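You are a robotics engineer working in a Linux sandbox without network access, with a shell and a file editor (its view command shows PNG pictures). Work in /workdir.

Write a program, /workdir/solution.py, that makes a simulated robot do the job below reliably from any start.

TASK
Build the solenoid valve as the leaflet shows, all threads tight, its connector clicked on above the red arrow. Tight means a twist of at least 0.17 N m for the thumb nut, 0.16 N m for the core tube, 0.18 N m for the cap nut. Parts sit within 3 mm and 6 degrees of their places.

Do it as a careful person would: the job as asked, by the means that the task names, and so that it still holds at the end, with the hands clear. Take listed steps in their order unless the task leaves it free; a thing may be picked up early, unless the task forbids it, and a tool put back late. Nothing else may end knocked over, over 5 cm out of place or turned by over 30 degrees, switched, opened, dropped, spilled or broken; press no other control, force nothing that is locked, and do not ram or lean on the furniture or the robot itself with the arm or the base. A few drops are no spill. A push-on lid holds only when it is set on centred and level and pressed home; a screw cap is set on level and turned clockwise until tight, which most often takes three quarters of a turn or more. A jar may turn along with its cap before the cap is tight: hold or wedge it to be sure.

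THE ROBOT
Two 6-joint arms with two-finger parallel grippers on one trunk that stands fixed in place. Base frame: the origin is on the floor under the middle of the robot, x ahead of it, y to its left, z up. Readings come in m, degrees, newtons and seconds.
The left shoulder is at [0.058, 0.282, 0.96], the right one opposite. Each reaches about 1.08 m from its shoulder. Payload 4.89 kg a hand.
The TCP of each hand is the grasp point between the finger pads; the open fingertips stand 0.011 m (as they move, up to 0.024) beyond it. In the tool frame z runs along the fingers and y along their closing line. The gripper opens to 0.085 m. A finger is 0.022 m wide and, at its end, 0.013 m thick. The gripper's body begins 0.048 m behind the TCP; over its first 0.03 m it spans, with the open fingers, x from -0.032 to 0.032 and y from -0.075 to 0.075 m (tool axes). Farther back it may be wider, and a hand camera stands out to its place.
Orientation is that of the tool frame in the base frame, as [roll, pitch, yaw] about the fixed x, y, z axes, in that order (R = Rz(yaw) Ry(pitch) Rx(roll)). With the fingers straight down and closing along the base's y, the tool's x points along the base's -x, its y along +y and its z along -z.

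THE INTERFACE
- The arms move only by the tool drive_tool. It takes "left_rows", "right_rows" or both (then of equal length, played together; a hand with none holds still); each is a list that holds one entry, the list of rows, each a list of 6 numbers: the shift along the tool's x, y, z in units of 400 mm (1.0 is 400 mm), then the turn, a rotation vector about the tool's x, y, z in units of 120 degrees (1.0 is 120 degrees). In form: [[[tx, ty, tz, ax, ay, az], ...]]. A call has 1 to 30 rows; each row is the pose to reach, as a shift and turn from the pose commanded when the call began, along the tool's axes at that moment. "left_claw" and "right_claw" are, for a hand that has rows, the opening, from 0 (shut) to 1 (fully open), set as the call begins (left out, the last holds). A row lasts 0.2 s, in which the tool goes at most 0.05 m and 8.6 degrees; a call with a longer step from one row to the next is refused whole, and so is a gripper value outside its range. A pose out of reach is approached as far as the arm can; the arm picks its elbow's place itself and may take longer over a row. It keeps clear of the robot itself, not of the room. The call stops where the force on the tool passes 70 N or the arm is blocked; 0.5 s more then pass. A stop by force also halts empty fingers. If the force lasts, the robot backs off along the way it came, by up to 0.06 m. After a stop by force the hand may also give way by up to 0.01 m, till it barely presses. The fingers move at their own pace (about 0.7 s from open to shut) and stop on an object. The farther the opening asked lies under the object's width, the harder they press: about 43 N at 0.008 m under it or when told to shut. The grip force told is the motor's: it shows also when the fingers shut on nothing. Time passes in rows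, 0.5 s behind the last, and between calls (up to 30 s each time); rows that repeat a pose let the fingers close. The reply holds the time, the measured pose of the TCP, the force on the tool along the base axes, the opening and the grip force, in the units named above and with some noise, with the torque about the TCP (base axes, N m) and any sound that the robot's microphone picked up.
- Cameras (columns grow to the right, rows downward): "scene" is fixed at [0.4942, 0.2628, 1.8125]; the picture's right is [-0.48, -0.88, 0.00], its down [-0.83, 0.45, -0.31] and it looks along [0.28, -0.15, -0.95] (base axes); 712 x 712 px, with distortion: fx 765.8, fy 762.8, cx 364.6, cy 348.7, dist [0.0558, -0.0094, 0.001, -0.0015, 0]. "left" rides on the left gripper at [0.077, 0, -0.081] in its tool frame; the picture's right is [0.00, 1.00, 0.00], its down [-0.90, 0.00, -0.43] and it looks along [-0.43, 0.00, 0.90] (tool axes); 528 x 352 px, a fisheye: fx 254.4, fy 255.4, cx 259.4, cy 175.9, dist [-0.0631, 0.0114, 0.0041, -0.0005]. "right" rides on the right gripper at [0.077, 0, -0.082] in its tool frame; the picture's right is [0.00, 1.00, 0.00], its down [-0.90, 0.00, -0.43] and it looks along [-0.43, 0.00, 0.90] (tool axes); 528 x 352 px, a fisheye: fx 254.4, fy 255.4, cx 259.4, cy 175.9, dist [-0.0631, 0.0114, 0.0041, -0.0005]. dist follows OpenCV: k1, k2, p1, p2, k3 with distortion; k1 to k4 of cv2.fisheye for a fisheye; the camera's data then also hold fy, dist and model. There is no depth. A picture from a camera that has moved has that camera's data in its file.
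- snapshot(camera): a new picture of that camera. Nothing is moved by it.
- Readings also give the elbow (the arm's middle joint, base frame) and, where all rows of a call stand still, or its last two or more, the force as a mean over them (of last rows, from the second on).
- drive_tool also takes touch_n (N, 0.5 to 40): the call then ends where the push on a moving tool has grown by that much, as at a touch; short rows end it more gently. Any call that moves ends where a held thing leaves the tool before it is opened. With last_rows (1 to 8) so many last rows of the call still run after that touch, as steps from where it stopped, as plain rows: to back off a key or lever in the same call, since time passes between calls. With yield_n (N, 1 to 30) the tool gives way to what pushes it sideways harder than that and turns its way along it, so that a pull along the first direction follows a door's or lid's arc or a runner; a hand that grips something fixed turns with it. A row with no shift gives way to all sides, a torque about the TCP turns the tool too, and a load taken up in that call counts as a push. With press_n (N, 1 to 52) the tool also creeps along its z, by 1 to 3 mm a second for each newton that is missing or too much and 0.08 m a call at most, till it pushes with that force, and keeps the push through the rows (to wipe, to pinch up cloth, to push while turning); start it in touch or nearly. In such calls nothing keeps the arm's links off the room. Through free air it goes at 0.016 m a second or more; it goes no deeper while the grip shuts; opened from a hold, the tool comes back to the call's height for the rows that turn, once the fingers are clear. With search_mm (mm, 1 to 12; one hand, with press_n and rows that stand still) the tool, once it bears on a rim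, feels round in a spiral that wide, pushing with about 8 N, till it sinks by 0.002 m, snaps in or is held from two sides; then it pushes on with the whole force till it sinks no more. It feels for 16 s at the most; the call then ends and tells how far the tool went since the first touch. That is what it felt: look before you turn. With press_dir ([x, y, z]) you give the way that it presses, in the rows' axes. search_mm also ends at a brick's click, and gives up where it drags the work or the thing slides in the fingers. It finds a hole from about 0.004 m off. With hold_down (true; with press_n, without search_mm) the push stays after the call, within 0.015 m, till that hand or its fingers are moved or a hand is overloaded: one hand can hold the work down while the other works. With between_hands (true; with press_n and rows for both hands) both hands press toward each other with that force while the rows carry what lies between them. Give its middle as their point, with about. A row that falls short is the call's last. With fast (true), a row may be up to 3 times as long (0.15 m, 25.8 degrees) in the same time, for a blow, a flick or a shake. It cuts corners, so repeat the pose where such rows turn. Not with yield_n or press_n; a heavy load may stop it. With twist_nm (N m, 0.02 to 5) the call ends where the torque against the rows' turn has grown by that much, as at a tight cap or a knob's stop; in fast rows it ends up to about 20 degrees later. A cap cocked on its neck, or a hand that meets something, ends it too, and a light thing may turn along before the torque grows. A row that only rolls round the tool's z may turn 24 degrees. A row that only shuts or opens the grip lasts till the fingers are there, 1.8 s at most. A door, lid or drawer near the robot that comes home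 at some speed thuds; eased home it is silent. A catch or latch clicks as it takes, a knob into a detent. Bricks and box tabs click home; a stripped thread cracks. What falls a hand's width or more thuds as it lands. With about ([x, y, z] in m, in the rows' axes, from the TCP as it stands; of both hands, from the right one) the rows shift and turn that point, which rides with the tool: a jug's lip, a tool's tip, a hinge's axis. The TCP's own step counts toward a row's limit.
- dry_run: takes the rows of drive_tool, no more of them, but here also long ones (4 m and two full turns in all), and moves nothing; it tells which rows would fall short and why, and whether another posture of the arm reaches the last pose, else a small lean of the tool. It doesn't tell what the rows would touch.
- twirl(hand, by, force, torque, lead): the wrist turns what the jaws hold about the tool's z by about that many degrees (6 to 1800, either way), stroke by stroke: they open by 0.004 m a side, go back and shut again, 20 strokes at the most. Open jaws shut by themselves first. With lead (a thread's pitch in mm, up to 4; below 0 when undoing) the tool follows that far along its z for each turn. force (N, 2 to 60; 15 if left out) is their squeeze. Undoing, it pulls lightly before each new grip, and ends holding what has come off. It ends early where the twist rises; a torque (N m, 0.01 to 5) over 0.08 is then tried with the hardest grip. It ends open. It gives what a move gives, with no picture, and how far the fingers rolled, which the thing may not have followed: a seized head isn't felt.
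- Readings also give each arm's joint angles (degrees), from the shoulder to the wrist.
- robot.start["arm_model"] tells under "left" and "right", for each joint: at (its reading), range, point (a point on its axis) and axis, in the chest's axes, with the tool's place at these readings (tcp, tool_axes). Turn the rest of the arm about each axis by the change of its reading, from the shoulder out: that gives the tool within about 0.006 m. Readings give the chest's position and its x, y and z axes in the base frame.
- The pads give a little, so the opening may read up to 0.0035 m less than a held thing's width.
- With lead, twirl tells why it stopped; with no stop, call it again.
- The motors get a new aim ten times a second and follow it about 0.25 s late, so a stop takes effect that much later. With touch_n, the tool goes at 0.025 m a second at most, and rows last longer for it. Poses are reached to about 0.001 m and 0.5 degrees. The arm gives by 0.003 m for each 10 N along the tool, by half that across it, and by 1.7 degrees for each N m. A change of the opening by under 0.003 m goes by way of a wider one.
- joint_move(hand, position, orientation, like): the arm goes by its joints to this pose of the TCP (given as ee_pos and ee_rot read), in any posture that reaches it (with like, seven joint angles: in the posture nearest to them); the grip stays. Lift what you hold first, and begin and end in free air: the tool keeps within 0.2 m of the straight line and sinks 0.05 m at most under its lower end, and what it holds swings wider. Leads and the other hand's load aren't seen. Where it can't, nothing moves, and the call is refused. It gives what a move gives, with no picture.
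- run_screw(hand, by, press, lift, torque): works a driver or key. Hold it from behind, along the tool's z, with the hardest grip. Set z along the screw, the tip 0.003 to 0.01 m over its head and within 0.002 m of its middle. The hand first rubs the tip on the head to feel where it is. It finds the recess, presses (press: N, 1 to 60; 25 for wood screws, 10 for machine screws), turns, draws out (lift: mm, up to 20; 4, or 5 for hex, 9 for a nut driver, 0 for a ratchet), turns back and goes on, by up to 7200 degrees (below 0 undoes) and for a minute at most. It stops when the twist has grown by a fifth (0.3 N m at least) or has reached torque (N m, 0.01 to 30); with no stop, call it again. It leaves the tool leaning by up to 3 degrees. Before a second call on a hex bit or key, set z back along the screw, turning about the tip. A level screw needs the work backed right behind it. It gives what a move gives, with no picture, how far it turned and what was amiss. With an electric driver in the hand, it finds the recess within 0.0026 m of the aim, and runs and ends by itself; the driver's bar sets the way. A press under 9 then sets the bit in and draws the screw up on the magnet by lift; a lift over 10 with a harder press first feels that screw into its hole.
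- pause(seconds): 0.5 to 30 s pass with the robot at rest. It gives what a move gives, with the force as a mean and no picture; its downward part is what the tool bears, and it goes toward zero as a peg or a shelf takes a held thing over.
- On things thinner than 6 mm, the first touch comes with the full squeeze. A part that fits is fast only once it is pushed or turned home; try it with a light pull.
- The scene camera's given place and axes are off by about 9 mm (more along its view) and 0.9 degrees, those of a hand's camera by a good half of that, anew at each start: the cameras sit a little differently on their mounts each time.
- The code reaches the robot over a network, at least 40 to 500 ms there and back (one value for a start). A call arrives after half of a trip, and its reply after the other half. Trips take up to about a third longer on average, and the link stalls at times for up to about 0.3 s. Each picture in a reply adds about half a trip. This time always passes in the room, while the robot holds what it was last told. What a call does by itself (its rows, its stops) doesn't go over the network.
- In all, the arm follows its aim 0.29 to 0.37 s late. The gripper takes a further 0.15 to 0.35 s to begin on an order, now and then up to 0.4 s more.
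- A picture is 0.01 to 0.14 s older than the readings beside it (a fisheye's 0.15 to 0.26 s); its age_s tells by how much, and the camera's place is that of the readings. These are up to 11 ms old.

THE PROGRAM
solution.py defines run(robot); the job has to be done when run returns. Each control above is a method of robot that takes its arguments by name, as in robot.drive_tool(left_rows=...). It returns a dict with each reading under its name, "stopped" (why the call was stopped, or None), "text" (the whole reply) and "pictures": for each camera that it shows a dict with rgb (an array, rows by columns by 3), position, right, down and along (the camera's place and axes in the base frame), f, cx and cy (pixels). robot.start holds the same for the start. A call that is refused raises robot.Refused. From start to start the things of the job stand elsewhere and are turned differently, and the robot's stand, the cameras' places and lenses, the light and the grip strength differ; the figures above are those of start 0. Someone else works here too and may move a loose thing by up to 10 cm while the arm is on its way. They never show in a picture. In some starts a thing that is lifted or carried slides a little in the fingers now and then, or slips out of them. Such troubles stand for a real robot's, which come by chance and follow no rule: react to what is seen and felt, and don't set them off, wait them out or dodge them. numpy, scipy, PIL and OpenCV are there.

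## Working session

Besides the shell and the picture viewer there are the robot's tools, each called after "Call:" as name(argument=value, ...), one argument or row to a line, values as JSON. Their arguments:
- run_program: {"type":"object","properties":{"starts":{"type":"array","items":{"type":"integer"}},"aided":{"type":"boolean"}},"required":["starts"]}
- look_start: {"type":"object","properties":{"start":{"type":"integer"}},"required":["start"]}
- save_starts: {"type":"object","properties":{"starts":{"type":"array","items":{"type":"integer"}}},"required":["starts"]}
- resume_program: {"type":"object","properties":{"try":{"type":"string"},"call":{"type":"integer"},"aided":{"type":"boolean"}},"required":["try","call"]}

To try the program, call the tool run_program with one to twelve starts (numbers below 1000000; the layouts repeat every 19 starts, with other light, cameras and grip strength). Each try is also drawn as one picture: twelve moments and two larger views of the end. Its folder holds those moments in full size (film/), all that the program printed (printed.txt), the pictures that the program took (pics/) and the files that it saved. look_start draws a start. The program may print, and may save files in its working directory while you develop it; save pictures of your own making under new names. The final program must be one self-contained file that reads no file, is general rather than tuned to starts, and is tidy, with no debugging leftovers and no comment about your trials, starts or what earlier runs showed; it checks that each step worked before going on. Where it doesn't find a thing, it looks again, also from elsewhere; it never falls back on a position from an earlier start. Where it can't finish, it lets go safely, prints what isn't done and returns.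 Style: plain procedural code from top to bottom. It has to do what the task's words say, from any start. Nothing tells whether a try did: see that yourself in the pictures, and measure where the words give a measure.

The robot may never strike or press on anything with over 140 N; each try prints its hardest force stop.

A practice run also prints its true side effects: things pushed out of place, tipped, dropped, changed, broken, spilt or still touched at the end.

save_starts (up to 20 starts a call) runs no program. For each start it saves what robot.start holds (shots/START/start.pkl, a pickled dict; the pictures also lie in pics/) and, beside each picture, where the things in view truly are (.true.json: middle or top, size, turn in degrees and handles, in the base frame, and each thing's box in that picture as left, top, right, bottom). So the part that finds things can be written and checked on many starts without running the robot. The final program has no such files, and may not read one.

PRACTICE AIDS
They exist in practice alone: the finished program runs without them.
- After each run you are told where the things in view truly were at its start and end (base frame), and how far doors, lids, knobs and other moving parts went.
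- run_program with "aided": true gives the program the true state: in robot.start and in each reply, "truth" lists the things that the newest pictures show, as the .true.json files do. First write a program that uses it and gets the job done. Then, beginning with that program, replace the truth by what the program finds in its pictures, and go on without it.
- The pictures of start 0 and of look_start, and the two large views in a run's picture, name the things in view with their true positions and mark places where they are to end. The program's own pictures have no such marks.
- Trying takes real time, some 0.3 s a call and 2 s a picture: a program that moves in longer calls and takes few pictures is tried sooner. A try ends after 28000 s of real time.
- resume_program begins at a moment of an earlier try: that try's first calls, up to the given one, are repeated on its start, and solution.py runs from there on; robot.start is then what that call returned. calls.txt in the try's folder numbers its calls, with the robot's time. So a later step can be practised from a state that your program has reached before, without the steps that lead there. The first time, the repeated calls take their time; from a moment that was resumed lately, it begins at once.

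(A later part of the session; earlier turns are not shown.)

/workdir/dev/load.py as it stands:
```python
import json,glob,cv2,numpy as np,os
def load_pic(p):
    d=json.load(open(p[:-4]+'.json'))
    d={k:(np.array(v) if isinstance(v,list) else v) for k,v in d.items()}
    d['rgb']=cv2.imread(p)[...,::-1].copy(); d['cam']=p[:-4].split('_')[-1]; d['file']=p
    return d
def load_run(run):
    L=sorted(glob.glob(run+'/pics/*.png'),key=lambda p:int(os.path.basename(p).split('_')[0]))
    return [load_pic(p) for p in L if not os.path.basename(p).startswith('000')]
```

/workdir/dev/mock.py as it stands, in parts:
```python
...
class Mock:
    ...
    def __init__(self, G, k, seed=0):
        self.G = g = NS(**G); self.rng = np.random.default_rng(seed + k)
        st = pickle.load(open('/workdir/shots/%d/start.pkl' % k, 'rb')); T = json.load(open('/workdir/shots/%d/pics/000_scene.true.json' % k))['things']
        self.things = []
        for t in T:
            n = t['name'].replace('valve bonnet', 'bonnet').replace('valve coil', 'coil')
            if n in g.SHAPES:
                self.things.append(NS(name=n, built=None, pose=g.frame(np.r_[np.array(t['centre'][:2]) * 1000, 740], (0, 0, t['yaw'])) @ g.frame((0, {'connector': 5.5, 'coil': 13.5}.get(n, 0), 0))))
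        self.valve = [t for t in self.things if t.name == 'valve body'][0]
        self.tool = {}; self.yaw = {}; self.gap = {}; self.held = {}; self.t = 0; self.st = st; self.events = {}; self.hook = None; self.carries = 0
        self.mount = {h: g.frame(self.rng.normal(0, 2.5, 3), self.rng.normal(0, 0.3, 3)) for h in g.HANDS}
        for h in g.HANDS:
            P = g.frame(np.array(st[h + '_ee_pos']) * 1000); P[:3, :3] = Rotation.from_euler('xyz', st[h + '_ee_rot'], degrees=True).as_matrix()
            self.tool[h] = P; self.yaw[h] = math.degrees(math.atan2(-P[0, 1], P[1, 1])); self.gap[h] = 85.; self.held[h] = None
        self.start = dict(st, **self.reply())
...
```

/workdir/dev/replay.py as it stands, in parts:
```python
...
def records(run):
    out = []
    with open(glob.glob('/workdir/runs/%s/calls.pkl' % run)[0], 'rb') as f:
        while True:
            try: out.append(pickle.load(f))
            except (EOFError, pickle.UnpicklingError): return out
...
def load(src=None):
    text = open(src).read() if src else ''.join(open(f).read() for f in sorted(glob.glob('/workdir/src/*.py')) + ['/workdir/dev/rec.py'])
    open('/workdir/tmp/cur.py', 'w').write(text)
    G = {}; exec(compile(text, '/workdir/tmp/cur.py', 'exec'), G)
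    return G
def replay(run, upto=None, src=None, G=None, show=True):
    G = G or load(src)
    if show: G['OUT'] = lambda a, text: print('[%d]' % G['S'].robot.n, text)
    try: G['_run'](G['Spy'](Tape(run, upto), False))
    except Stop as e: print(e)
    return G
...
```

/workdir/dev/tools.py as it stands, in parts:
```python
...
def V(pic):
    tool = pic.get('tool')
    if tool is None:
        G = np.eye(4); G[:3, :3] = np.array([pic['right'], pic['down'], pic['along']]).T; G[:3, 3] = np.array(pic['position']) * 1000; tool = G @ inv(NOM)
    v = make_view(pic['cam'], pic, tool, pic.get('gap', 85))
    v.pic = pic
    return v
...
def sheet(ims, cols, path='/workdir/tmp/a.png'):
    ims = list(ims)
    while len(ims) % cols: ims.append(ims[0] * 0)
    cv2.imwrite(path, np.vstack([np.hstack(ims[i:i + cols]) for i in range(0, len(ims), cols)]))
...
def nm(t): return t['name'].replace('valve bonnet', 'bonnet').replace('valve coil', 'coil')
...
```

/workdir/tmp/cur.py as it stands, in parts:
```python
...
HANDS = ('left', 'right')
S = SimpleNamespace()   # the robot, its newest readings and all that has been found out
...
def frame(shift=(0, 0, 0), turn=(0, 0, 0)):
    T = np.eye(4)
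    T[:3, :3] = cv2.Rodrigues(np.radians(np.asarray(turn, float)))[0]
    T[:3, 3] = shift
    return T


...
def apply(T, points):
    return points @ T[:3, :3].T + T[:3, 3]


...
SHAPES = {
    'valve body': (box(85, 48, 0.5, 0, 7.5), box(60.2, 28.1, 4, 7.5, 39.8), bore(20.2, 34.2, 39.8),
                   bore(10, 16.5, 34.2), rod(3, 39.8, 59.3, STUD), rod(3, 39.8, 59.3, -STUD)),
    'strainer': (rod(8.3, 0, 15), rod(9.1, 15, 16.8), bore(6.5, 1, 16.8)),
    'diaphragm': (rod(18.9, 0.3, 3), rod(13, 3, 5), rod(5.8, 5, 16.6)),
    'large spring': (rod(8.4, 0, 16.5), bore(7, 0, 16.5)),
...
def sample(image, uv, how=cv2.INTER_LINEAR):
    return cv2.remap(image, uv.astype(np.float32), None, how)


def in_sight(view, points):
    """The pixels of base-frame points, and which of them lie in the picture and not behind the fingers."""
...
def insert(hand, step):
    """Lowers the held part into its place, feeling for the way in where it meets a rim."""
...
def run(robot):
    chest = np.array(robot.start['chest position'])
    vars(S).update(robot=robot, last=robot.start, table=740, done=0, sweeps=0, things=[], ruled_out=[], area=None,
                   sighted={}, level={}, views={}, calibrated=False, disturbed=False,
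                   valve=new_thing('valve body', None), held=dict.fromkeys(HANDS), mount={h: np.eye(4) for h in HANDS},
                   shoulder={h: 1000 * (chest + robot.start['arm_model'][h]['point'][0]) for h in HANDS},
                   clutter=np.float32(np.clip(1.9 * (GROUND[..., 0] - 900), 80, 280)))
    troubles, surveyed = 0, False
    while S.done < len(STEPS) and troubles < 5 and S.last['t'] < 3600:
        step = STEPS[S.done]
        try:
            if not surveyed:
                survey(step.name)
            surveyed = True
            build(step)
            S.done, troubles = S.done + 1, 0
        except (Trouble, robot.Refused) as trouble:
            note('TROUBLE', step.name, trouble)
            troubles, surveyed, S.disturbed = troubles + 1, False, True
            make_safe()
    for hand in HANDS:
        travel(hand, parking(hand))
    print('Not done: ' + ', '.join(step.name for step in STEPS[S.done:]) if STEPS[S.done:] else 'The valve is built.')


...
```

Call:
run_program(
  starts=[0,2,13,16],
  aided=true,
)

```text
start 0: the program ran to its end; ended at 8 s after 3 calls; force stops 0; side effects: none; picture: runs/014_start0/film.png
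truly, at the start (base frame, m): valve body middle [0.775, 0.136, 0.77], turned -17.0 degrees; strainer middle [0.643, 0.008, 0.748], turned -50.0 degrees; diaphragm middle [0.829, 0.361, 0.748], turned -73.0 degrees; large spring middle [0.797, 0.426, 0.748], turned -179.0 degrees; valve bonnet middle [0.671, 0.365, 0.755], turned 61.0 degrees; plunger middle [0.841, -0.124, 0.759], turned -3.0 degrees; small spring middle [0.829, -0.241, 0.747], turned 36.0 degrees; valve coil middle [0.729, -0.04, 0.761], turned 53.0 degrees; coil ring middle [0.755, -0.179, 0.744], turned 22.0 degrees; thumb nut middle [0.761, 0.356, 0.751], turned 53.0 degrees; thumb nut middle [0.647, 0.139, 0.751], turned -143.0 degrees; core tube middle [0.888, -0.299, 0.777], turned 84.0 degrees; cap nut middle [0.828, -0.39, 0.747], turned 43.0 degrees; connector middle [0.673, -0.254, 0.755], turned 178.0 degrees
truly, at the end (base frame, m): valve body middle [0.775, 0.136, 0.77], turned -17.0 degrees; strainer middle [0.643, 0.008, 0.748], turned -50.0 degrees; diaphragm middle [0.829, 0.361, 0.748], turned -73.0 degrees; large spring middle [0.797, 0.426, 0.748], turned -179.0 degrees; valve bonnet middle [0.671, 0.365, 0.755], turned 61.0 degrees; plunger middle [0.841, -0.124, 0.759], turned -3.0 degrees; small spring middle [0.829, -0.241, 0.747], turned 36.0 degrees; valve coil middle [0.729, -0.04, 0.761], turned 53.0 degrees; coil ring middle [0.755, -0.179, 0.744], turned 22.0 degrees; thumb nut middle [0.761, 0.356, 0.751], turned 53.0 degrees; thumb nut middle [0.647, 0.139, 0.751], turned -143.0 degrees; core tube middle [0.888, -0.299, 0.777], turned 84.0 degrees; cap nut middle [0.828, -0.39, 0.747], turned 43.0 degrees; connector middle [0.673, -0.254, 0.755], turned 178.0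 degrees
                                      ~~~~~^^^^^^^^^^^^^^^^
  File "solution.py", line 714, in sweep
    return [view_from(hand, (x, side * (y + aside), height, side * (yaw - aside / 2), 0)) for x, y, yaw in plan]
            ~~~~~~~~~^^^^^^^^^^^^^^^^^^^^^^^^^^^^^^^^^^^^^^^^^^^^^^^^^^^^^^^^^^^^^^^^^^^^
  File "solution.py", line 726, in view_from
    return look(hand)
  File "solution.py", line 443, in look
    picture = S.robot.snapshot(camera=hand)['pictures'][hand]
              ~~~~~~~~~~~~~~~~^^^^^^^^^^^^^
  File "solution.py", line 1305, in call
    print(self.n, r['t'], 'snap', kw['camera'][0], 'cpu %.1f' % cpu if cpu > 1 else '', file=self.log)
                  ~^^^^^
KeyError: 't'

start 2: the program ran to its end; ended at 8 s after 3 calls; force stops 0; side effects: none; picture: runs/014_start2/film.png
truly, at the start (base frame, m): valve body middle [0.766, -0.104, 0.77], turned -94.0 degrees; strainer middle [0.636, 0.163, 0.748], turned -155.0 degrees; diaphragm middle [0.888, -0.087, 0.748], turned 88.0 degrees; large spring middle [0.672, -0.162, 0.748], turned -35.0 degrees; valve bonnet middle [0.75, 0.079, 0.755], turned 86.0 degrees; plunger middle [1.052, -0.388, 0.759], turned -118.0 degrees; small spring middle [0.67, 0.039, 0.747], turned 169.0 degrees; valve coil middle [0.733, -0.269, 0.761], turned -76.0 degrees; coil ring middle [0.819, -0.326, 0.744], turned -141.0 degrees; thumb nut middle [0.817, 0.257, 0.751], turned -74.0 degrees; thumb nut middle [0.66, -0.076, 0.751], turned 164.0 degrees; core tube middle [0.677, -0.342, 0.777], turned -54.0 degrees; cap nut middle [0.629, -0.194, 0.747], turned 88.0 degrees; connector middle [0.769, -0.432, 0.755], turned -122.0 degrees
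truly, at the end (base frame, m): valve body middle [0.766, -0.104, 0.77], turned -94.0 degrees; strainer middle [0.636, 0.163, 0.748], turned -155.0 degrees; diaphragm middle [0.888, -0.087, 0.748], turned 88.0 degrees; large spring middle [0.672, -0.162, 0.748], turned -35.0 degrees; valve bonnet middle [0.75, 0.079, 0.755], turned 86.0 degrees; plunger middle [1.052, -0.388, 0.759], turned -118.0 degrees; small spring middle [0.67, 0.039, 0.747], turned 169.0 degrees; valve coil middle [0.733, -0.269, 0.761], turned -76.0 degrees; coil ring middle [0.819, -0.326, 0.744], turned -141.0 degrees; thumb nut middle [0.817, 0.257, 0.751], turned -74.0 degrees; thumb nut middle [0.66, -0.076, 0.751], turned 164.0 degrees; core tube middle [0.677, -0.342, 0.777], turned -54.0 degrees; cap nut middle [0.629, -0.194, 0.747], turned 88.0 degrees; connector middle [0.769, -0.432, 0.755], turned -122.0 degrees; rotor disc middle [0.69, 0.93, 0.75], turned -90.0 degrees; bearing plate middle [0.87, 0.89, 0.746], turned -90.0 degrees
                                      ~~~~~^^^^^^^^^^^^^^^^
  File "solution.py", line 714, in sweep
    return [view_from(hand, (x, side * (y + aside), height, side * (yaw - aside / 2), 0)) for x, y, yaw in plan]
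            ~~~~~~~~~^^^^^^^^^^^^^^^^^^^^^^^^^^^^^^^^^^^^^^^^^^^^^^^^^^^^^^^^^^^^^^^^^^^^
  File "solution.py", line 726, in view_from
    return look(hand)
  File "solution.py", line 443, in look
    picture = S.robot.snapshot(camera=hand)['pictures'][hand]
              ~~~~~~~~~~~~~~~~^^^^^^^^^^^^^
  File "solution.py", line 1305, in call
    print(self.n, r['t'], 'snap', kw['camera'][0], 'cpu %.1f' % cpu if cpu > 1 else '', file=self.log)
                  ~^^^^^
KeyError: 't'

start 13: the program ran to its end; ended at 16 s after 7 calls; force stops 0; side effects: none; picture: runs/014_start13/film.png
truly, at the start (base frame, m): valve body middle [0.883, -0.017, 0.77], turned 179.0 degrees; strainer middle [0.894, 0.244, 0.748], turned 36.0 degrees; diaphragm middle [0.698, 0.239, 0.748], turned 140.0 degrees; large spring middle [0.836, 0.151, 0.748], turned 49.0 degrees; valve bonnet middle [0.879, 0.403, 0.755], turned 42.0 degrees; plunger middle [0.798, -0.124, 0.759], turned -122.0 degrees; small spring middle [0.743, -0.049, 0.747], turned -150.0 degrees; valve coil middle [0.862, -0.274, 0.761], turned -55.0 degrees; coil ring middle [0.687, -0.043, 0.744], turned 145.0 degrees; thumb nut middle [0.843, 0.076, 0.751], turned -35.0 degrees; thumb nut middle [0.703, 0.047, 0.751], turned -40.0 degrees; core tube middle [0.865, -0.11, 0.777], turned -137.0 degrees; cap nut middle [0.704, -0.194, 0.747], turned 135.0 degrees; connector middle [0.897, -0.192, 0.755], turned 60.0 degrees
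truly, at the end (base frame, m): valve body middle [0.883, -0.017, 0.77], turned 179.0 degrees; strainer middle [0.894, 0.244, 0.748], turned 36.0 degrees; diaphragm middle [0.698, 0.239, 0.748], turned 140.0 degrees; large spring middle [0.836, 0.151, 0.748], turned 49.0 degrees; valve bonnet middle [0.879, 0.403, 0.755], turned 42.0 degrees; plunger middle [0.798, -0.124, 0.759], turned -122.0 degrees; small spring middle [0.743, -0.049, 0.747], turned -150.0 degrees; valve coil middle [0.862, -0.274, 0.761], turned -55.0 degrees; coil ring middle [0.687, -0.043, 0.744], turned 145.0 degrees; thumb nut middle [0.843, 0.076, 0.751], turned -35.0 degrees; thumb nut middle [0.703, 0.047, 0.751], turned -40.0 degrees; core tube middle [0.865, -0.11, 0.777], turned -137.0 degrees; cap nut middle [0.704, -0.194, 0.747], turned 135.0 degrees; connector middle [0.897, -0.192, 0.755], turned 60.0 degrees
Traceback (most recent call last):
  File "solution.py", line 1336, in run
    _run(Spy(robot))
    ~~~~^^^^^^^^^^^^
  File "solution.py", line 1272, in run
    travel(hand, parking(hand))
    ~~~~~~^^^^^^^^^^^^^^^^^^^^^
  File "solution.py", line 572, in travel
    follow(hand, np.vstack([rows[1:], rows[-1]]), opening)
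    ~~~~~~^^^^^^^^^^^^^^^^^^^^^^^^^^^^^^^^^^^^^^^^^^^^^^^^
  File "solution.py", line 415, in follow
    raise Trouble(f'the {hand} hand was stopped: {stopped}')
<run_path>.Trouble: the right hand was stopped: stopped in row 5 (right hand): the arm was blocked; the commanded pose is now the measured one

start 16: the program ran to its end; ended at 8 s after 3 calls; force stops 0; side effects: none; picture: runs/014_start16/film.png
truly, at the start (base frame, m): valve body middle [0.716, -0.051, 0.77], turned 38.0 degrees; strainer middle [0.92, -0.016, 0.748], turned 90.0 degrees; diaphragm middle [0.903, 0.148, 0.748], turned -88.0 degrees; large spring middle [0.82, 0.129, 0.748], turned -47.0 degrees; valve bonnet middle [0.745, 0.232, 0.755], turned 92.0 degrees; plunger middle [0.838, -0.319, 0.759], turned 170.0 degrees; small spring middle [0.733, -0.214, 0.747], turned 128.0 degrees; valve coil middle [0.87, -0.583, 0.761], turned 93.0 degrees; coil ring middle [0.759, -0.531, 0.744], turned 94.0 degrees; thumb nut middle [0.678, 0.294, 0.751], turned 44.0 degrees; thumb nut middle [0.877, -0.102, 0.751], turned -36.0 degrees; core tube middle [0.851, -0.174, 0.777], turned 159.0 degrees; cap nut middle [0.782, -0.246, 0.747], turned 54.0 degrees; connector middle [0.913, -0.291, 0.755], turned -11.0 degrees
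truly, at the end (base frame, m): valve body middle [0.716, -0.051, 0.77], turned 38.0 degrees; strainer middle [0.92, -0.016, 0.748], turned 90.0 degrees; diaphragm middle [0.903, 0.148, 0.748], turned -88.0 degrees; large spring middle [0.82, 0.129, 0.748], turned -47.0 degrees; valve bonnet middle [0.745, 0.232, 0.755], turned 92.0 degrees; plunger middle [0.838, -0.319, 0.759], turned 170.0 degrees; small spring middle [0.733, -0.214, 0.747], turned 128.0 degrees; valve coil middle [0.87, -0.583, 0.761], turned 93.0 degrees; coil ring middle [0.759, -0.531, 0.744], turned 94.0 degrees; thumb nut middle [0.678, 0.294, 0.751], turned 44.0 degrees; thumb nut middle [0.877, -0.102, 0.751], turned -36.0 degrees; core tube middle [0.851, -0.174, 0.777], turned 159.0 degrees; cap nut middle [0.782, -0.246, 0.747], turned 54.0 degrees; connector middle [0.913, -0.291, 0.755], turned -11.0 degrees; rotor disc middle [0.69, 0.93, 0.75], turned -90.0 degrees; bearing plate middle [0.87, 0.89, 0.746], turned -90.0 degrees
                                      ~~~~~^^^^^^^^^^^^^^^^
  File "solution.py", line 714, in sweep
    return [view_from(hand, (x, side * (y + aside), height, side * (yaw - aside / 2), 0)) for x, y, yaw in plan]
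            ~~~~~~~~~^^^^^^^^^^^^^^^^^^^^^^^^^^^^^^^^^^^^^^^^^^^^^^^^^^^^^^^^^^^^^^^^^^^^
  File "solution.py", line 726, in view_from
    return look(hand)
  File "solution.py", line 443, in look
    picture = S.robot.snapshot(camera=hand)['pictures'][hand]
              ~~~~~~~~~~~~~~~~^^^^^^^^^^^^^
  File "solution.py", line 1305, in call
    print(self.n, r['t'], 'snap', kw['camera'][0], 'cpu %.1f' % cpu if cpu > 1 else '', file=self.log)
                  ~^^^^^
KeyError: 't'
```

```bash
cd /workdir && sed -i "s/print(self.n, r\['t'\], 'snap'/print(self.n, S.last['t'], 'snap'/" dev/rec.py && grep -v '^ ' runs/014_start13/log.txt | cut -c1-330 | head -14; cat tmp/mock_all.txt; python3 - <<'EOF'
import sys; sys.path.insert(0,'/workdir/dev')
import replay
for n,k,r in replay.records('014_start13'): print(n, r.get('right_joint angles'), r.get('right_elbow'), r.get('left_joint angles'))
print([list(r) for n,k,r in replay.records('014_start0') if n=='snapshot'])
EOF
```

```text
1 2.5 drive r {'right_claw': 1.0} 12 [ 228.6 -154.5   63.6   -0.2    0.1   -0. ] -> [ 516.1 -457.7 1004.9] [179.9, 0.6, -179.9] F [-0.5, -0.7, -0.6] T [-0.03, -0.04, -0.01] g 85.1 0.0 the right forearm leant on something, up to 29 N | stops so far: 1 | stopped in row 9 (right hand): the arm was blocked; the commanded pose is now
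# [1 2s] TROUBLE strainer the right hand was stopped: stopped in row 9 (right hand): the arm was blocked; the commanded pose is now the measured one 
2 4.8 drive r {'right_claw': 1.0} 8 [ 86.5 -62.2  23.9   0.1   0.6   0.1] -> [ 509.9 -447.8 1003.6] [-180.0, 0.5, -179.6] F [0.2, -0.1, 0.2] T [0.0, -0.01, 0.01] g 85.1 0.2 the right forearm leant on something, up to 53 N | hardest press of base, trunk or arm so far: 39 N | stops so far: 2 | stopped in row 5 (right hand): the ar
# [2 5s] TROUBLE strainer the right hand was stopped: stopped in row 5 (right hand): the arm was blocked; the commanded pose is now the measured one 
3 6.4 drive r {'right_claw': 1.0} 8 [ 80.6 -71.6  22.9   0.    0.5   0.4] -> [ 493.4 -461.6  998.4] [-180.0, 0.5, -179.6] F [0.0, -0.2, 0.2] T [-0.01, 0.01, -0.02] g 85.1 0.0 the right forearm leant on something, up to 27 N | hardest press of base, trunk or arm so far: 39 N | stops so far: 3 | stopped in row 5 (right hand): the 
# [3 6s] TROUBLE strainer the right hand was stopped: stopped in row 5 (right hand): the arm was blocked; the commanded pose is now the measured one 
4 8.7 drive r {'right_claw': 1.0} 7 [ 64.  -58.   17.8   0.    0.5   0.4] -> [ 488.5 -452.3  998.3] [-179.9, 0.5, -179.4] F [-0.8, 0.3, -0.2] T [0.0, 0.0, 0.01] g 85.1 0.0 the right forearm leant on something, up to 36 N | hardest press of base, trunk or arm so far: 39 N | stops so far: 4 | stopped in row 4 (right hand): the arm
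# [4 9s] TROUBLE strainer the right hand was stopped: stopped in row 4 (right hand): the arm was blocked (forearm on something outside); the commanded pose is now the measured one 
5 10.2 drive r {'right_claw': 1.0} 7 [ 59.4 -67.1  17.9  -0.1   0.5   0.6] -> [ 476.2 -465.4  994. ] [-180.0, 0.6, -179.1] F [0.6, -0.3, -1.2] T [-0.01, -0.02, -0.02] g 85.1 0.1 the right forearm leant on something, up to 23 N | hardest press of base, trunk or arm so far: 39 N | stops so far: 5 | stopped in row 5 (right hand): t
# [5 10s] TROUBLE strainer the right hand was stopped: stopped in row 5 (right hand): the arm was blocked; the commanded pose is now the measured one 
6 13.8 drive l {'left_claw': 1.0} 14 [ 94.5 321.9  74.6  -0.   -0.   -0. ] -> [429.4 520.5 980.3] [-180.0, 0.0, 180.0] F [-0.34, 0.72, -0.08] T [-0.01, -0.02, -0.05] g 85.2 0.0 the right forearm leant on something, up to 8 N | hardest press of base, trunk or arm so far: 39 N | stops so far: 5 
7 16.1 drive r {'right_claw': 1.0} 7 [ 47.4 -54.   13.2   0.    0.6   0.9] -> [ 468.9 -460.1  992.3] [-179.6, 0.5, -178.7] F [0.3, -0.3, -0.5] T [-0.03, -0.02, 0.0] g 85.1 0.0 the right forearm leant on something, up to 66 N | hardest press of base, trunk or arm so far: 66 N | stops so far: 6 | stopped in row 5 (right hand): the
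Traceback (most recent call last):
<run_path>.Trouble: the right hand was stopped: stopped in row 5 (right hand): the arm was blocked; the commanded pose is now the measured one
Traceback (most recent call last):
  File "/workdir/dev/mock.py", line 164, in trial
    try: G['_run'](G['Spy'](m, False))
         ~~~~~~~~~^^^^^^^^^^^^^^^^^^^^
  File "/workdir/tmp/cur.py", line 1263, in run
    survey(step.name)
    ~~~~~~^^^^^^^^^^^
  File "/workdir/tmp/cur.py", line 740, in survey
    calibrate()
    ~~~~~~~~~^^
  File "/workdir/tmp/cur.py", line 798, in calibrate
    note('calibrated', hand, pose[:3, 3], yaw_of(pose), S.mount[hand][:3, 3], [round(support([v], shape, pose), 2) for v in views])
    ~~~~^^^^^^^^^^^^^^^^^^^^^^^^^^^^^^^^^^^^^^^^^^^^^^^^^^^^^^^^^^^^^^^^^^^^^^^^^^^^^^^^^^^^^^^^^^^^^^^^^^^^^^^^^^^^^^^^^^^^^^^^^^^
  File "/workdir/tmp/cur.py", line 1332, in note
    if OUT: OUT(a, text + ' ' + extra)
            ~~~^^^^^^^^^^^^^^^^^^^^^^^
  File "/workdir/dev/mock.py", line 163, in <lambda>
    G['OUT'] = lambda a, text: (show is None or a[0] in show or 'restage' in a[2:3]) and print('  [%d]' % G['S'].robot.n, text)
                                                                ^^^^^^^^^^^^^^^^^^^
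ValueError: The truth value of an array with more than one element is ambiguous. Use a.any() or a.all()

layout 13 built 0 calls 47 t 92 cpu 22
Traceback (most recent call last):
  File "/workdir/dev/mock.py", line 164, in trial
    try: G['_run'](G['Spy'](m, False))
         ~~~~~~~~~^^^^^^^^^^^^^^^^^^^^
  File "/workdir/tmp/cur.py", line 1263, in run
    survey(step.name)
    ~~~~~~^^^^^^^^^^^
  File "/workdir/tmp/cur.py", line 740, in survey
    calibrate()
    ~~~~~~~~~^^
  File "/workdir/tmp/cur.py", line 798, in calibrate
    note('calibrated', hand, pose[:3, 3], yaw_of(pose), S.mount[hand][:3, 3], [round(support([v], shape, pose), 2) for v in views])
    ~~~~^^^^^^^^^^^^^^^^^^^^^^^^^^^^^^^^^^^^^^^^^^^^^^^^^^^^^^^^^^^^^^^^^^^^^^^^^^^^^^^^^^^^^^^^^^^^^^^^^^^^^^^^^^^^^^^^^^^^^^^^^^^
  File "/workdir/tmp/cur.py", line 1332, in note
    if OUT: OUT(a, text + ' ' + extra)
            ~~~^^^^^^^^^^^^^^^^^^^^^^^
  File "/workdir/dev/mock.py", line 163, in <lambda>
    G['OUT'] = lambda a, text: (show is None or a[0] in show or 'restage' in a[2:3]) and print('  [%d]' % G['S'].robot.n, text)
                                                                ^^^^^^^^^^^^^^^^^^^
ValueError: The truth value of an array with more than one element is ambiguous. Use a.any() or a.all()

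layout 15 built 0 calls 47 t 93 cpu 22
start [-7.6, 14.1, 0.0, 88.7, 102.9, 90.1, -7.6] [0.1636, -0.4261, 1.3729] [10.5, 2.0, 0.0, 101.0, 103.0, 90.0, 10.5]
drive_tool [-21.9, -4.3, 0.0, 114.9, 111.1, 89.7, -22.0] [0.0335, -0.4025, 1.3831] [10.5, 2.0, 0.0, 101.0, 103.0, 90.0, 10.5]
drive_tool [-20.9, -5.2, 0.0, 115.9, 111.1, 89.9, -21.3] [0.0281, -0.402, 1.3832] [10.4, 2.0, 0.0, 101.0, 103.0, 90.0, 10.4]
drive_tool [-23.5, -7.2, 0.0, 118.4, 111.6, 89.8, -23.9] [0.0141, -0.3923, 1.3818] [10.5, 2.0, 0.0, 101.0, 103.0, 90.0, 10.5]
drive_tool [-22.5, -8.1, 0.0, 119.2, 111.7, 89.9, -23.1] [0.0085, -0.3883, 1.38] [10.4, 2.0, 0.0, 101.0, 103.0, 90.0, 10.4]
drive_tool [-25.1, -9.5, 0.0, 121.1, 112.1, 89.7, -25.9] [-0.0005, -0.3845, 1.3763] [10.5, 2.0, 0.0, 101.0, 103.0, 90.0, 10.4]
drive_tool [-25.0, -9.5, 0.0, 121.1, 112.1, 89.7, -25.9] [0.0009, -0.384, 1.3789] [-35.7, -14.1, 0.0, 126.6, 112.5, 90.0, -35.7]
drive_tool [-24.5, -10.6, 0.0, 122.2, 112.2, 90.2, -25.8] [-0.0071, -0.3795, 1.3782] [-35.7, -14.1, 0.0, 126.6, 112.5, 90.0, -35.7]
[['stopped', 'text', 'taken', 'truth', 'pictures']]
```

View /workdir/runs/014_start13/film.png

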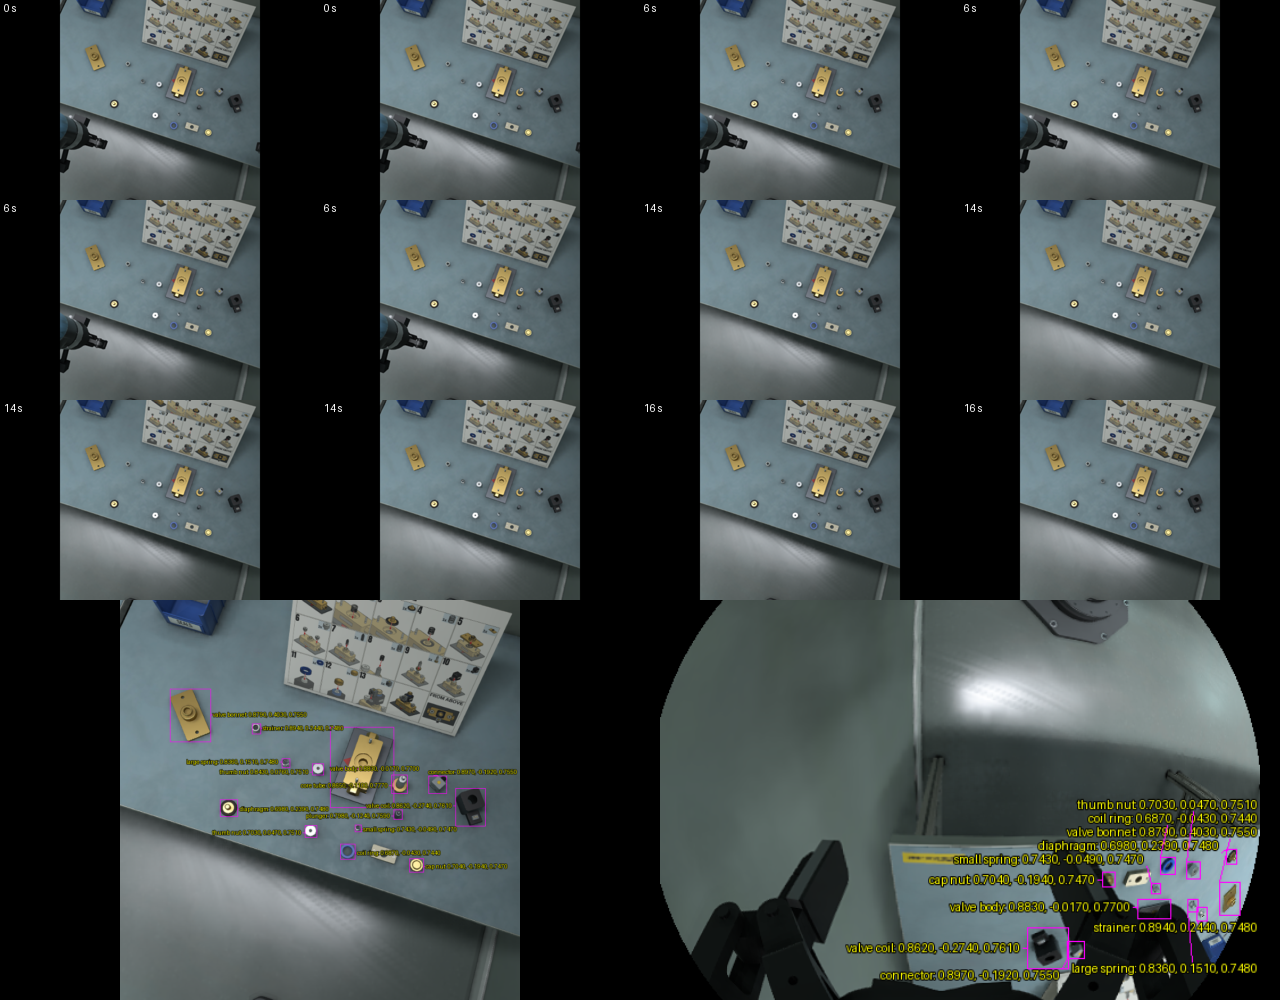

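```bash
cd /workdir && pkill -f mock.py; sed -i "s/or 'restage' in a\[2:3\])/or ' restage ' in text)/" dev/mock.py && cat > tmp/d.py <<'EOF'
import sys; sys.path.insert(0,'/workdir/dev')
from tools import *
ims=[]
for k in range(19):
    st=pickle.load(open('/workdir/shots/%d/start.pkl'%k,'rb'))
    row=[cv2.resize(st['pictures'][h]['rgb'][::-1,::-1,::-1],(264,176),interpolation=cv2.INTER_AREA) for h in HANDS]
    im=np.hstack(row); im=(255*(im/255)**0.7).astype(np.uint8); cv2.putText(im,str(k),(4,170),0,0.6,(0,255,255),2); im[:,-3:]=255; ims.append(im)
sheet(ims,3)
EOF
python3 tmp/d.py
```

```text
(no output)
```

View /workdir/tmp/a.png

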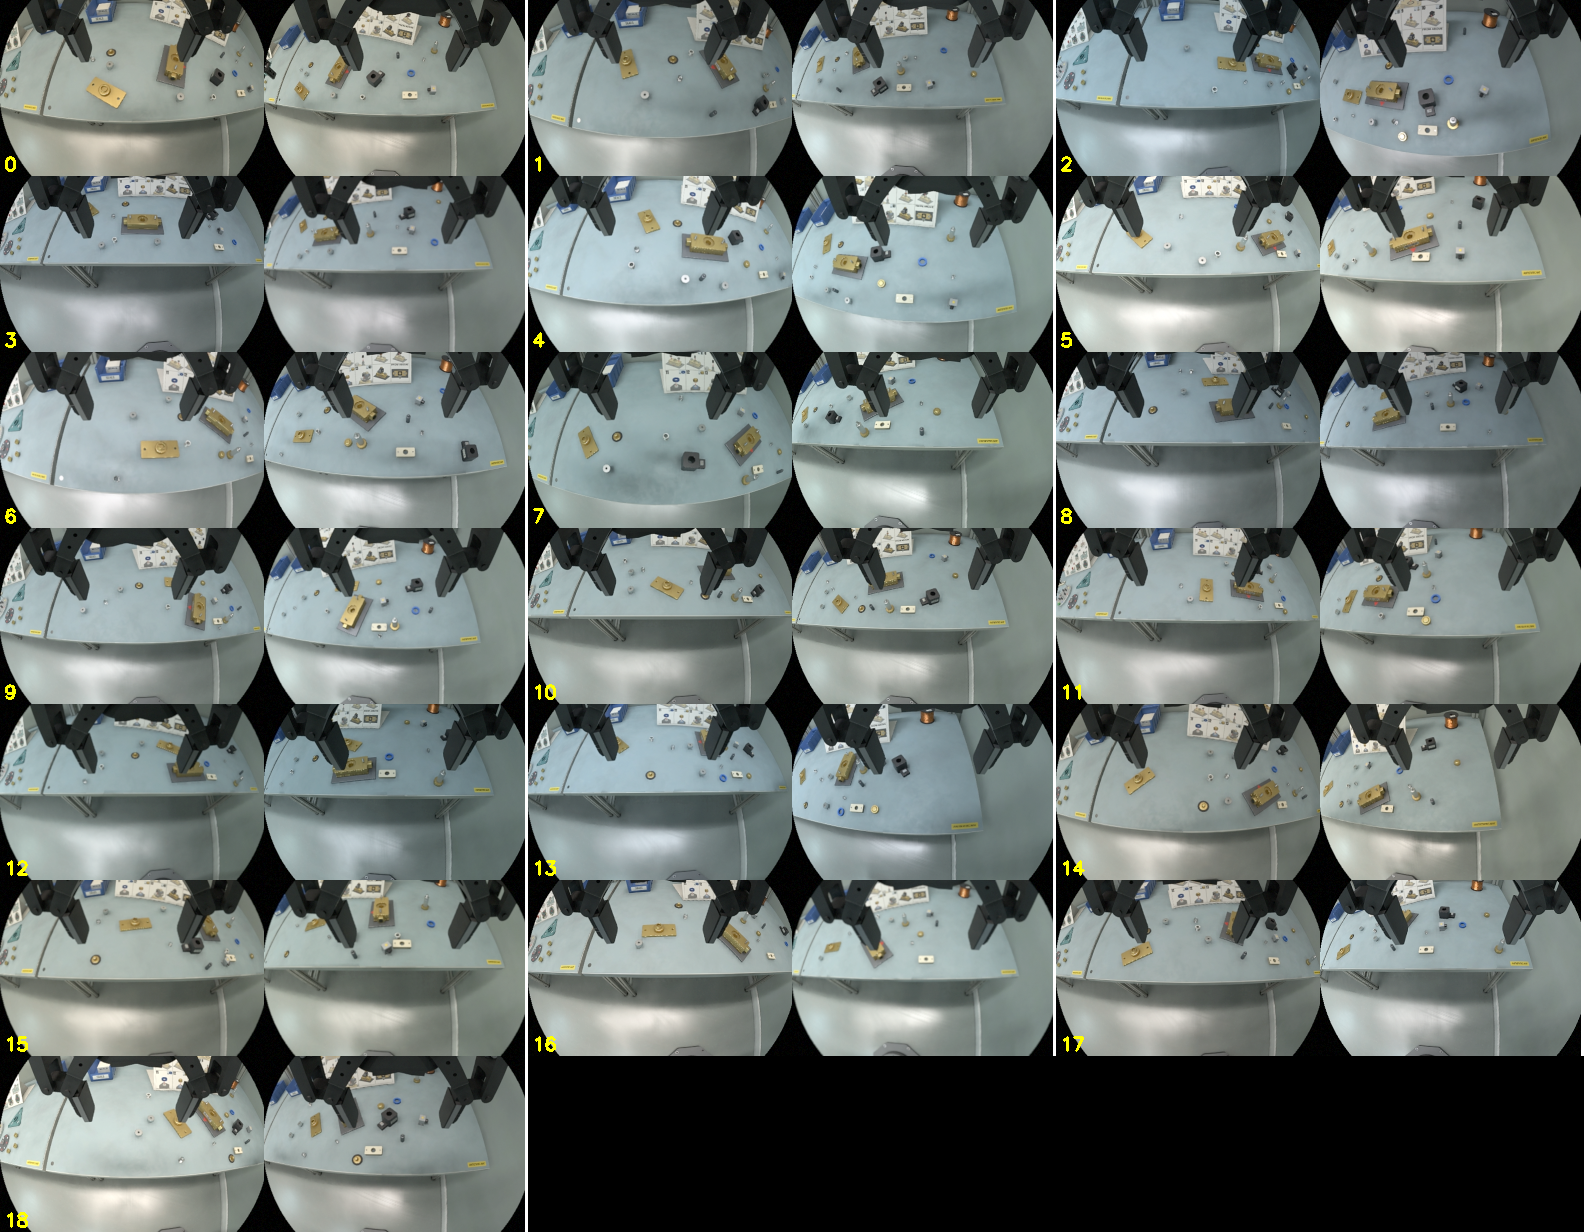

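```bash
cd /workdir && cat > tmp/d.py <<'EOF'
import sys; sys.path.insert(0,'/workdir/dev')
from tools import *
import replay
def bird(v,z,xs,ys):
    P=np.stack(np.meshgrid(xs,ys,[z],indexing='ij'),-1)[:,:,0].astype(float)
    uv,ok=in_sight(v,P); im=sample(v.rgb,uv)*ok[...,None]
    return (255*(im/255)**0.8).astype(np.uint8)[...,::-1].copy()
ims=[]
for k in range(19):
    st=pickle.load(open('/workdir/shots/%d/start.pkl'%k,'rb'))
    v=V(dict(st['pictures']['right'],cam='right'))
    row=[]
    for z,xs in ((740,np.arange(900,450,-3)),(0,np.arange(600,150,-3))):
        im=bird(v,z,xs,np.arange(-450,-900,-2))
        for y in (-500,-600,-700,-800): im[::6,int((-450-y)/2)]=(0,0,255)
        row.append(im)
    im=np.vstack(row); cv2.putText(im,str(k),(4,20),0,0.6,(0,255,255),2); im[:,-3:]=255; ims.append(im)
sheet(ims,7)
R=replay.records('014_start13'); st=R[0][2]; M=st['arm_model']['right']
for n,k,r in R:
    T=np.eye(4); pts=[]
    for j in range(7):
        p=np.array(M['point'][j])*1000; pts.append(apply(T,p)+[0,0,960])
        T=T@frame(p,np.array(M['axis'][j])*(r['right_joint angles'][j]-M['at'][j]))@frame(-p)
    print(pts[3],pts[4],pts[5],apply(T,np.array(M['tcp'])*1000)+[0,0,960])
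EOF
python3 tmp/d.py
```

```text
[ 163.62 -426.71 1372.15] [ 542.52 -477.24 1285.35] [ 559.3  -351.44 1285.35] [ 658.75 -365.07 1043.5 ]
[  33.13 -401.6  1383.77] [ 373.6  -538.45 1245.89] [ 420.93 -420.69 1245.89] [ 516.11 -457.53 1004.75]
[  26.6  -399.7  1383.21] [ 369.18 -530.5  1244.7 ] [ 414.45 -411.93 1244.7 ] [ 509.56 -447.74 1003.38]
[  14.03 -392.33 1381.61] [ 349.21 -538.04 1239.9 ] [ 399.81 -421.65 1239.9 ] [ 493.36 -461.35  998.58]
[   7.44 -390.6  1380.73] [ 345.34 -530.54 1239.65] [ 393.9  -413.28 1239.65] [ 488.75 -452.06  998.69]
[  -0.47 -383.89 1379.14] [ 329.61 -538.49 1234.88] [ 383.44 -423.55 1234.88] [ 476.41 -465.65  993.74]
[  -0.53 -384.   1379.14] [ 329.82 -538.02 1234.88] [ 383.45 -422.99 1234.88] [ 476.49 -464.92  993.74]
[  -8.15 -381.2  1377.71] [ 323.53 -532.33 1233.46] [ 376.15 -416.83 1233.46] [ 469.06 -460.05  992.49]
```

View /workdir/tmp/a.png

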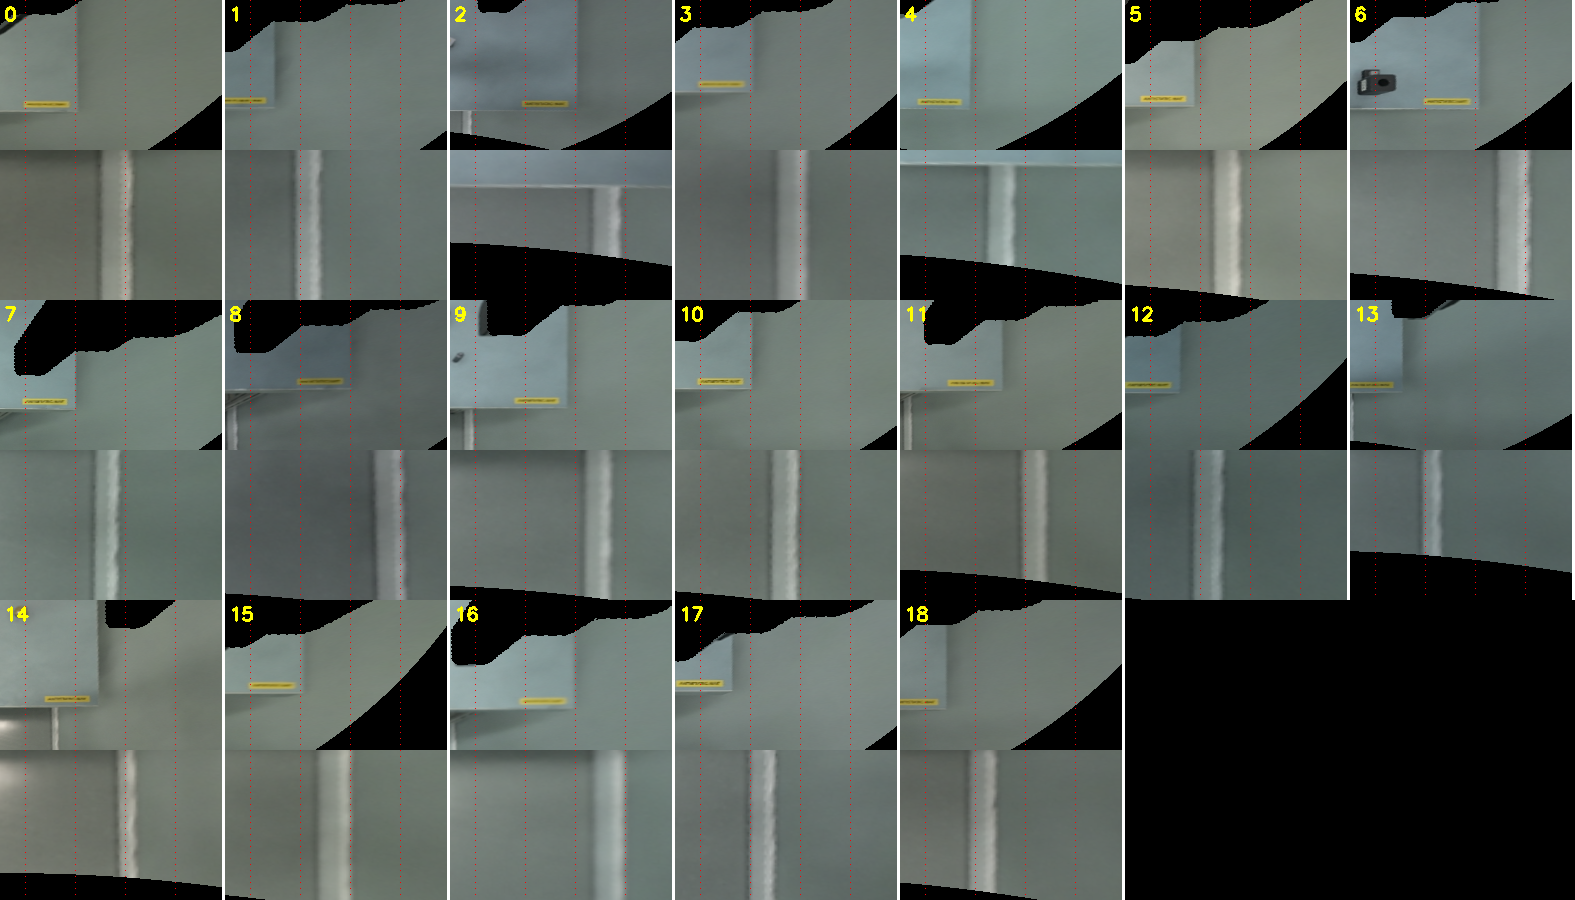

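```bash
cd /workdir && cat > tmp/d.py <<'EOF'
import sys; sys.path.insert(0,'/workdir/dev')
from tools import *
S.table=740
def bench_end(view):
    ys = np.arange(-800, -480, 1.5)
    lines = np.stack(np.meshgrid(np.arange(630, 1000, 5.0), ys, [S.table]), -1)[:, :, 0]
    uv, sighted = in_sight(view, lines)
    along = np.gradient(uv, axis=1)
    double = 2 * np.arctan2(along[..., 0], -along[..., 1])
    found = (sample(view.field, uv) * np.dstack([np.cos(double), np.sin(double)])).sum(2)
    score = (found * sighted).sum(1) / (sighted.sum(1) + 8)
    y=ys[score.argmax()]
    return y, score.max(), score[abs(ys-y)>12].max(), sighted.sum(1)[score.argmax()]
eye=[-606,-550,-703,-603,-591,-587,-706,-600,-700,-685,-602,-654,-560,-556,-646,-604,-697,-565,-542]
for k in range(19):
    st=pickle.load(open('/workdir/shots/%d/start.pkl'%k,'rb'))
    v=V(dict(st['pictures']['right'],cam='right'))
    T=json.load(open('/workdir/shots/%d/pics/000_scene.true.json'%k))['things']
    t=min((t for t in T if nm(t) in SHAPES),key=lambda t:t['centre'][1])
    print(k,eye[k],np.array(bench_end(v)),nm(t),t['centre'][:2],round(t['centre'][1]*1000-eye[k]))
EOF
python3 tmp/d.py
```

```text
0 -606 [-603.5     0.75    0.25   52.  ] cap nut [0.828, -0.39] 216
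1 -550 [-548.      0.75    0.39   42.  ] cap nut [0.719, -0.409] 141
2 -703 [-704.      0.75    0.12   62.  ] connector [0.769, -0.432] 271
3 -603 [-605.      0.67    0.18   44.  ] cap nut [1.037, -0.392] 211
4 -591 [-590.      0.78    0.18   63.  ] core tube [0.896, -0.334] 257
5 -587 [-587.      0.71    0.16   30.  ] coil [0.923, -0.381] 206
6 -706 [-707.      0.75    0.23   53.  ] coil [0.656, -0.481] 225
7 -600 [-600.5     0.68    0.13   24.  ] cap nut [0.712, -0.357] 243
8 -700 [-699.5     0.36    0.17   42.  ] cap nut [0.787, -0.512] 188
9 -685 [-683.      0.76    0.21   51.  ] plunger [0.724, -0.468] 217
10 -602 [-603.5     0.75    0.23   47.  ] cap nut [0.885, -0.375] 227
11 -654 [-654.5     0.71    0.17   43.  ] coil ring [0.754, -0.281] 373
12 -560 [-558.5     0.68    0.18   40.  ] coil [0.92, -0.387] 173
13 -556 [-554.      0.67    0.11   45.  ] coil [0.862, -0.274] 282
14 -646 [-644.      0.83    0.32   74.  ] cap nut [0.86, -0.495] 151
15 -604 [-605.      0.66    0.19   35.  ] cap nut [0.726, -0.367] 237
16 -697 [-698.      0.67    0.13   36.  ] coil [0.87, -0.583] 114
17 -565 [-563.      0.65    0.22   35.  ] core tube [0.709, -0.398] 167
18 -542 [-542.      0.74    0.18   40.  ] core tube [1.026, -0.289] 253
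```

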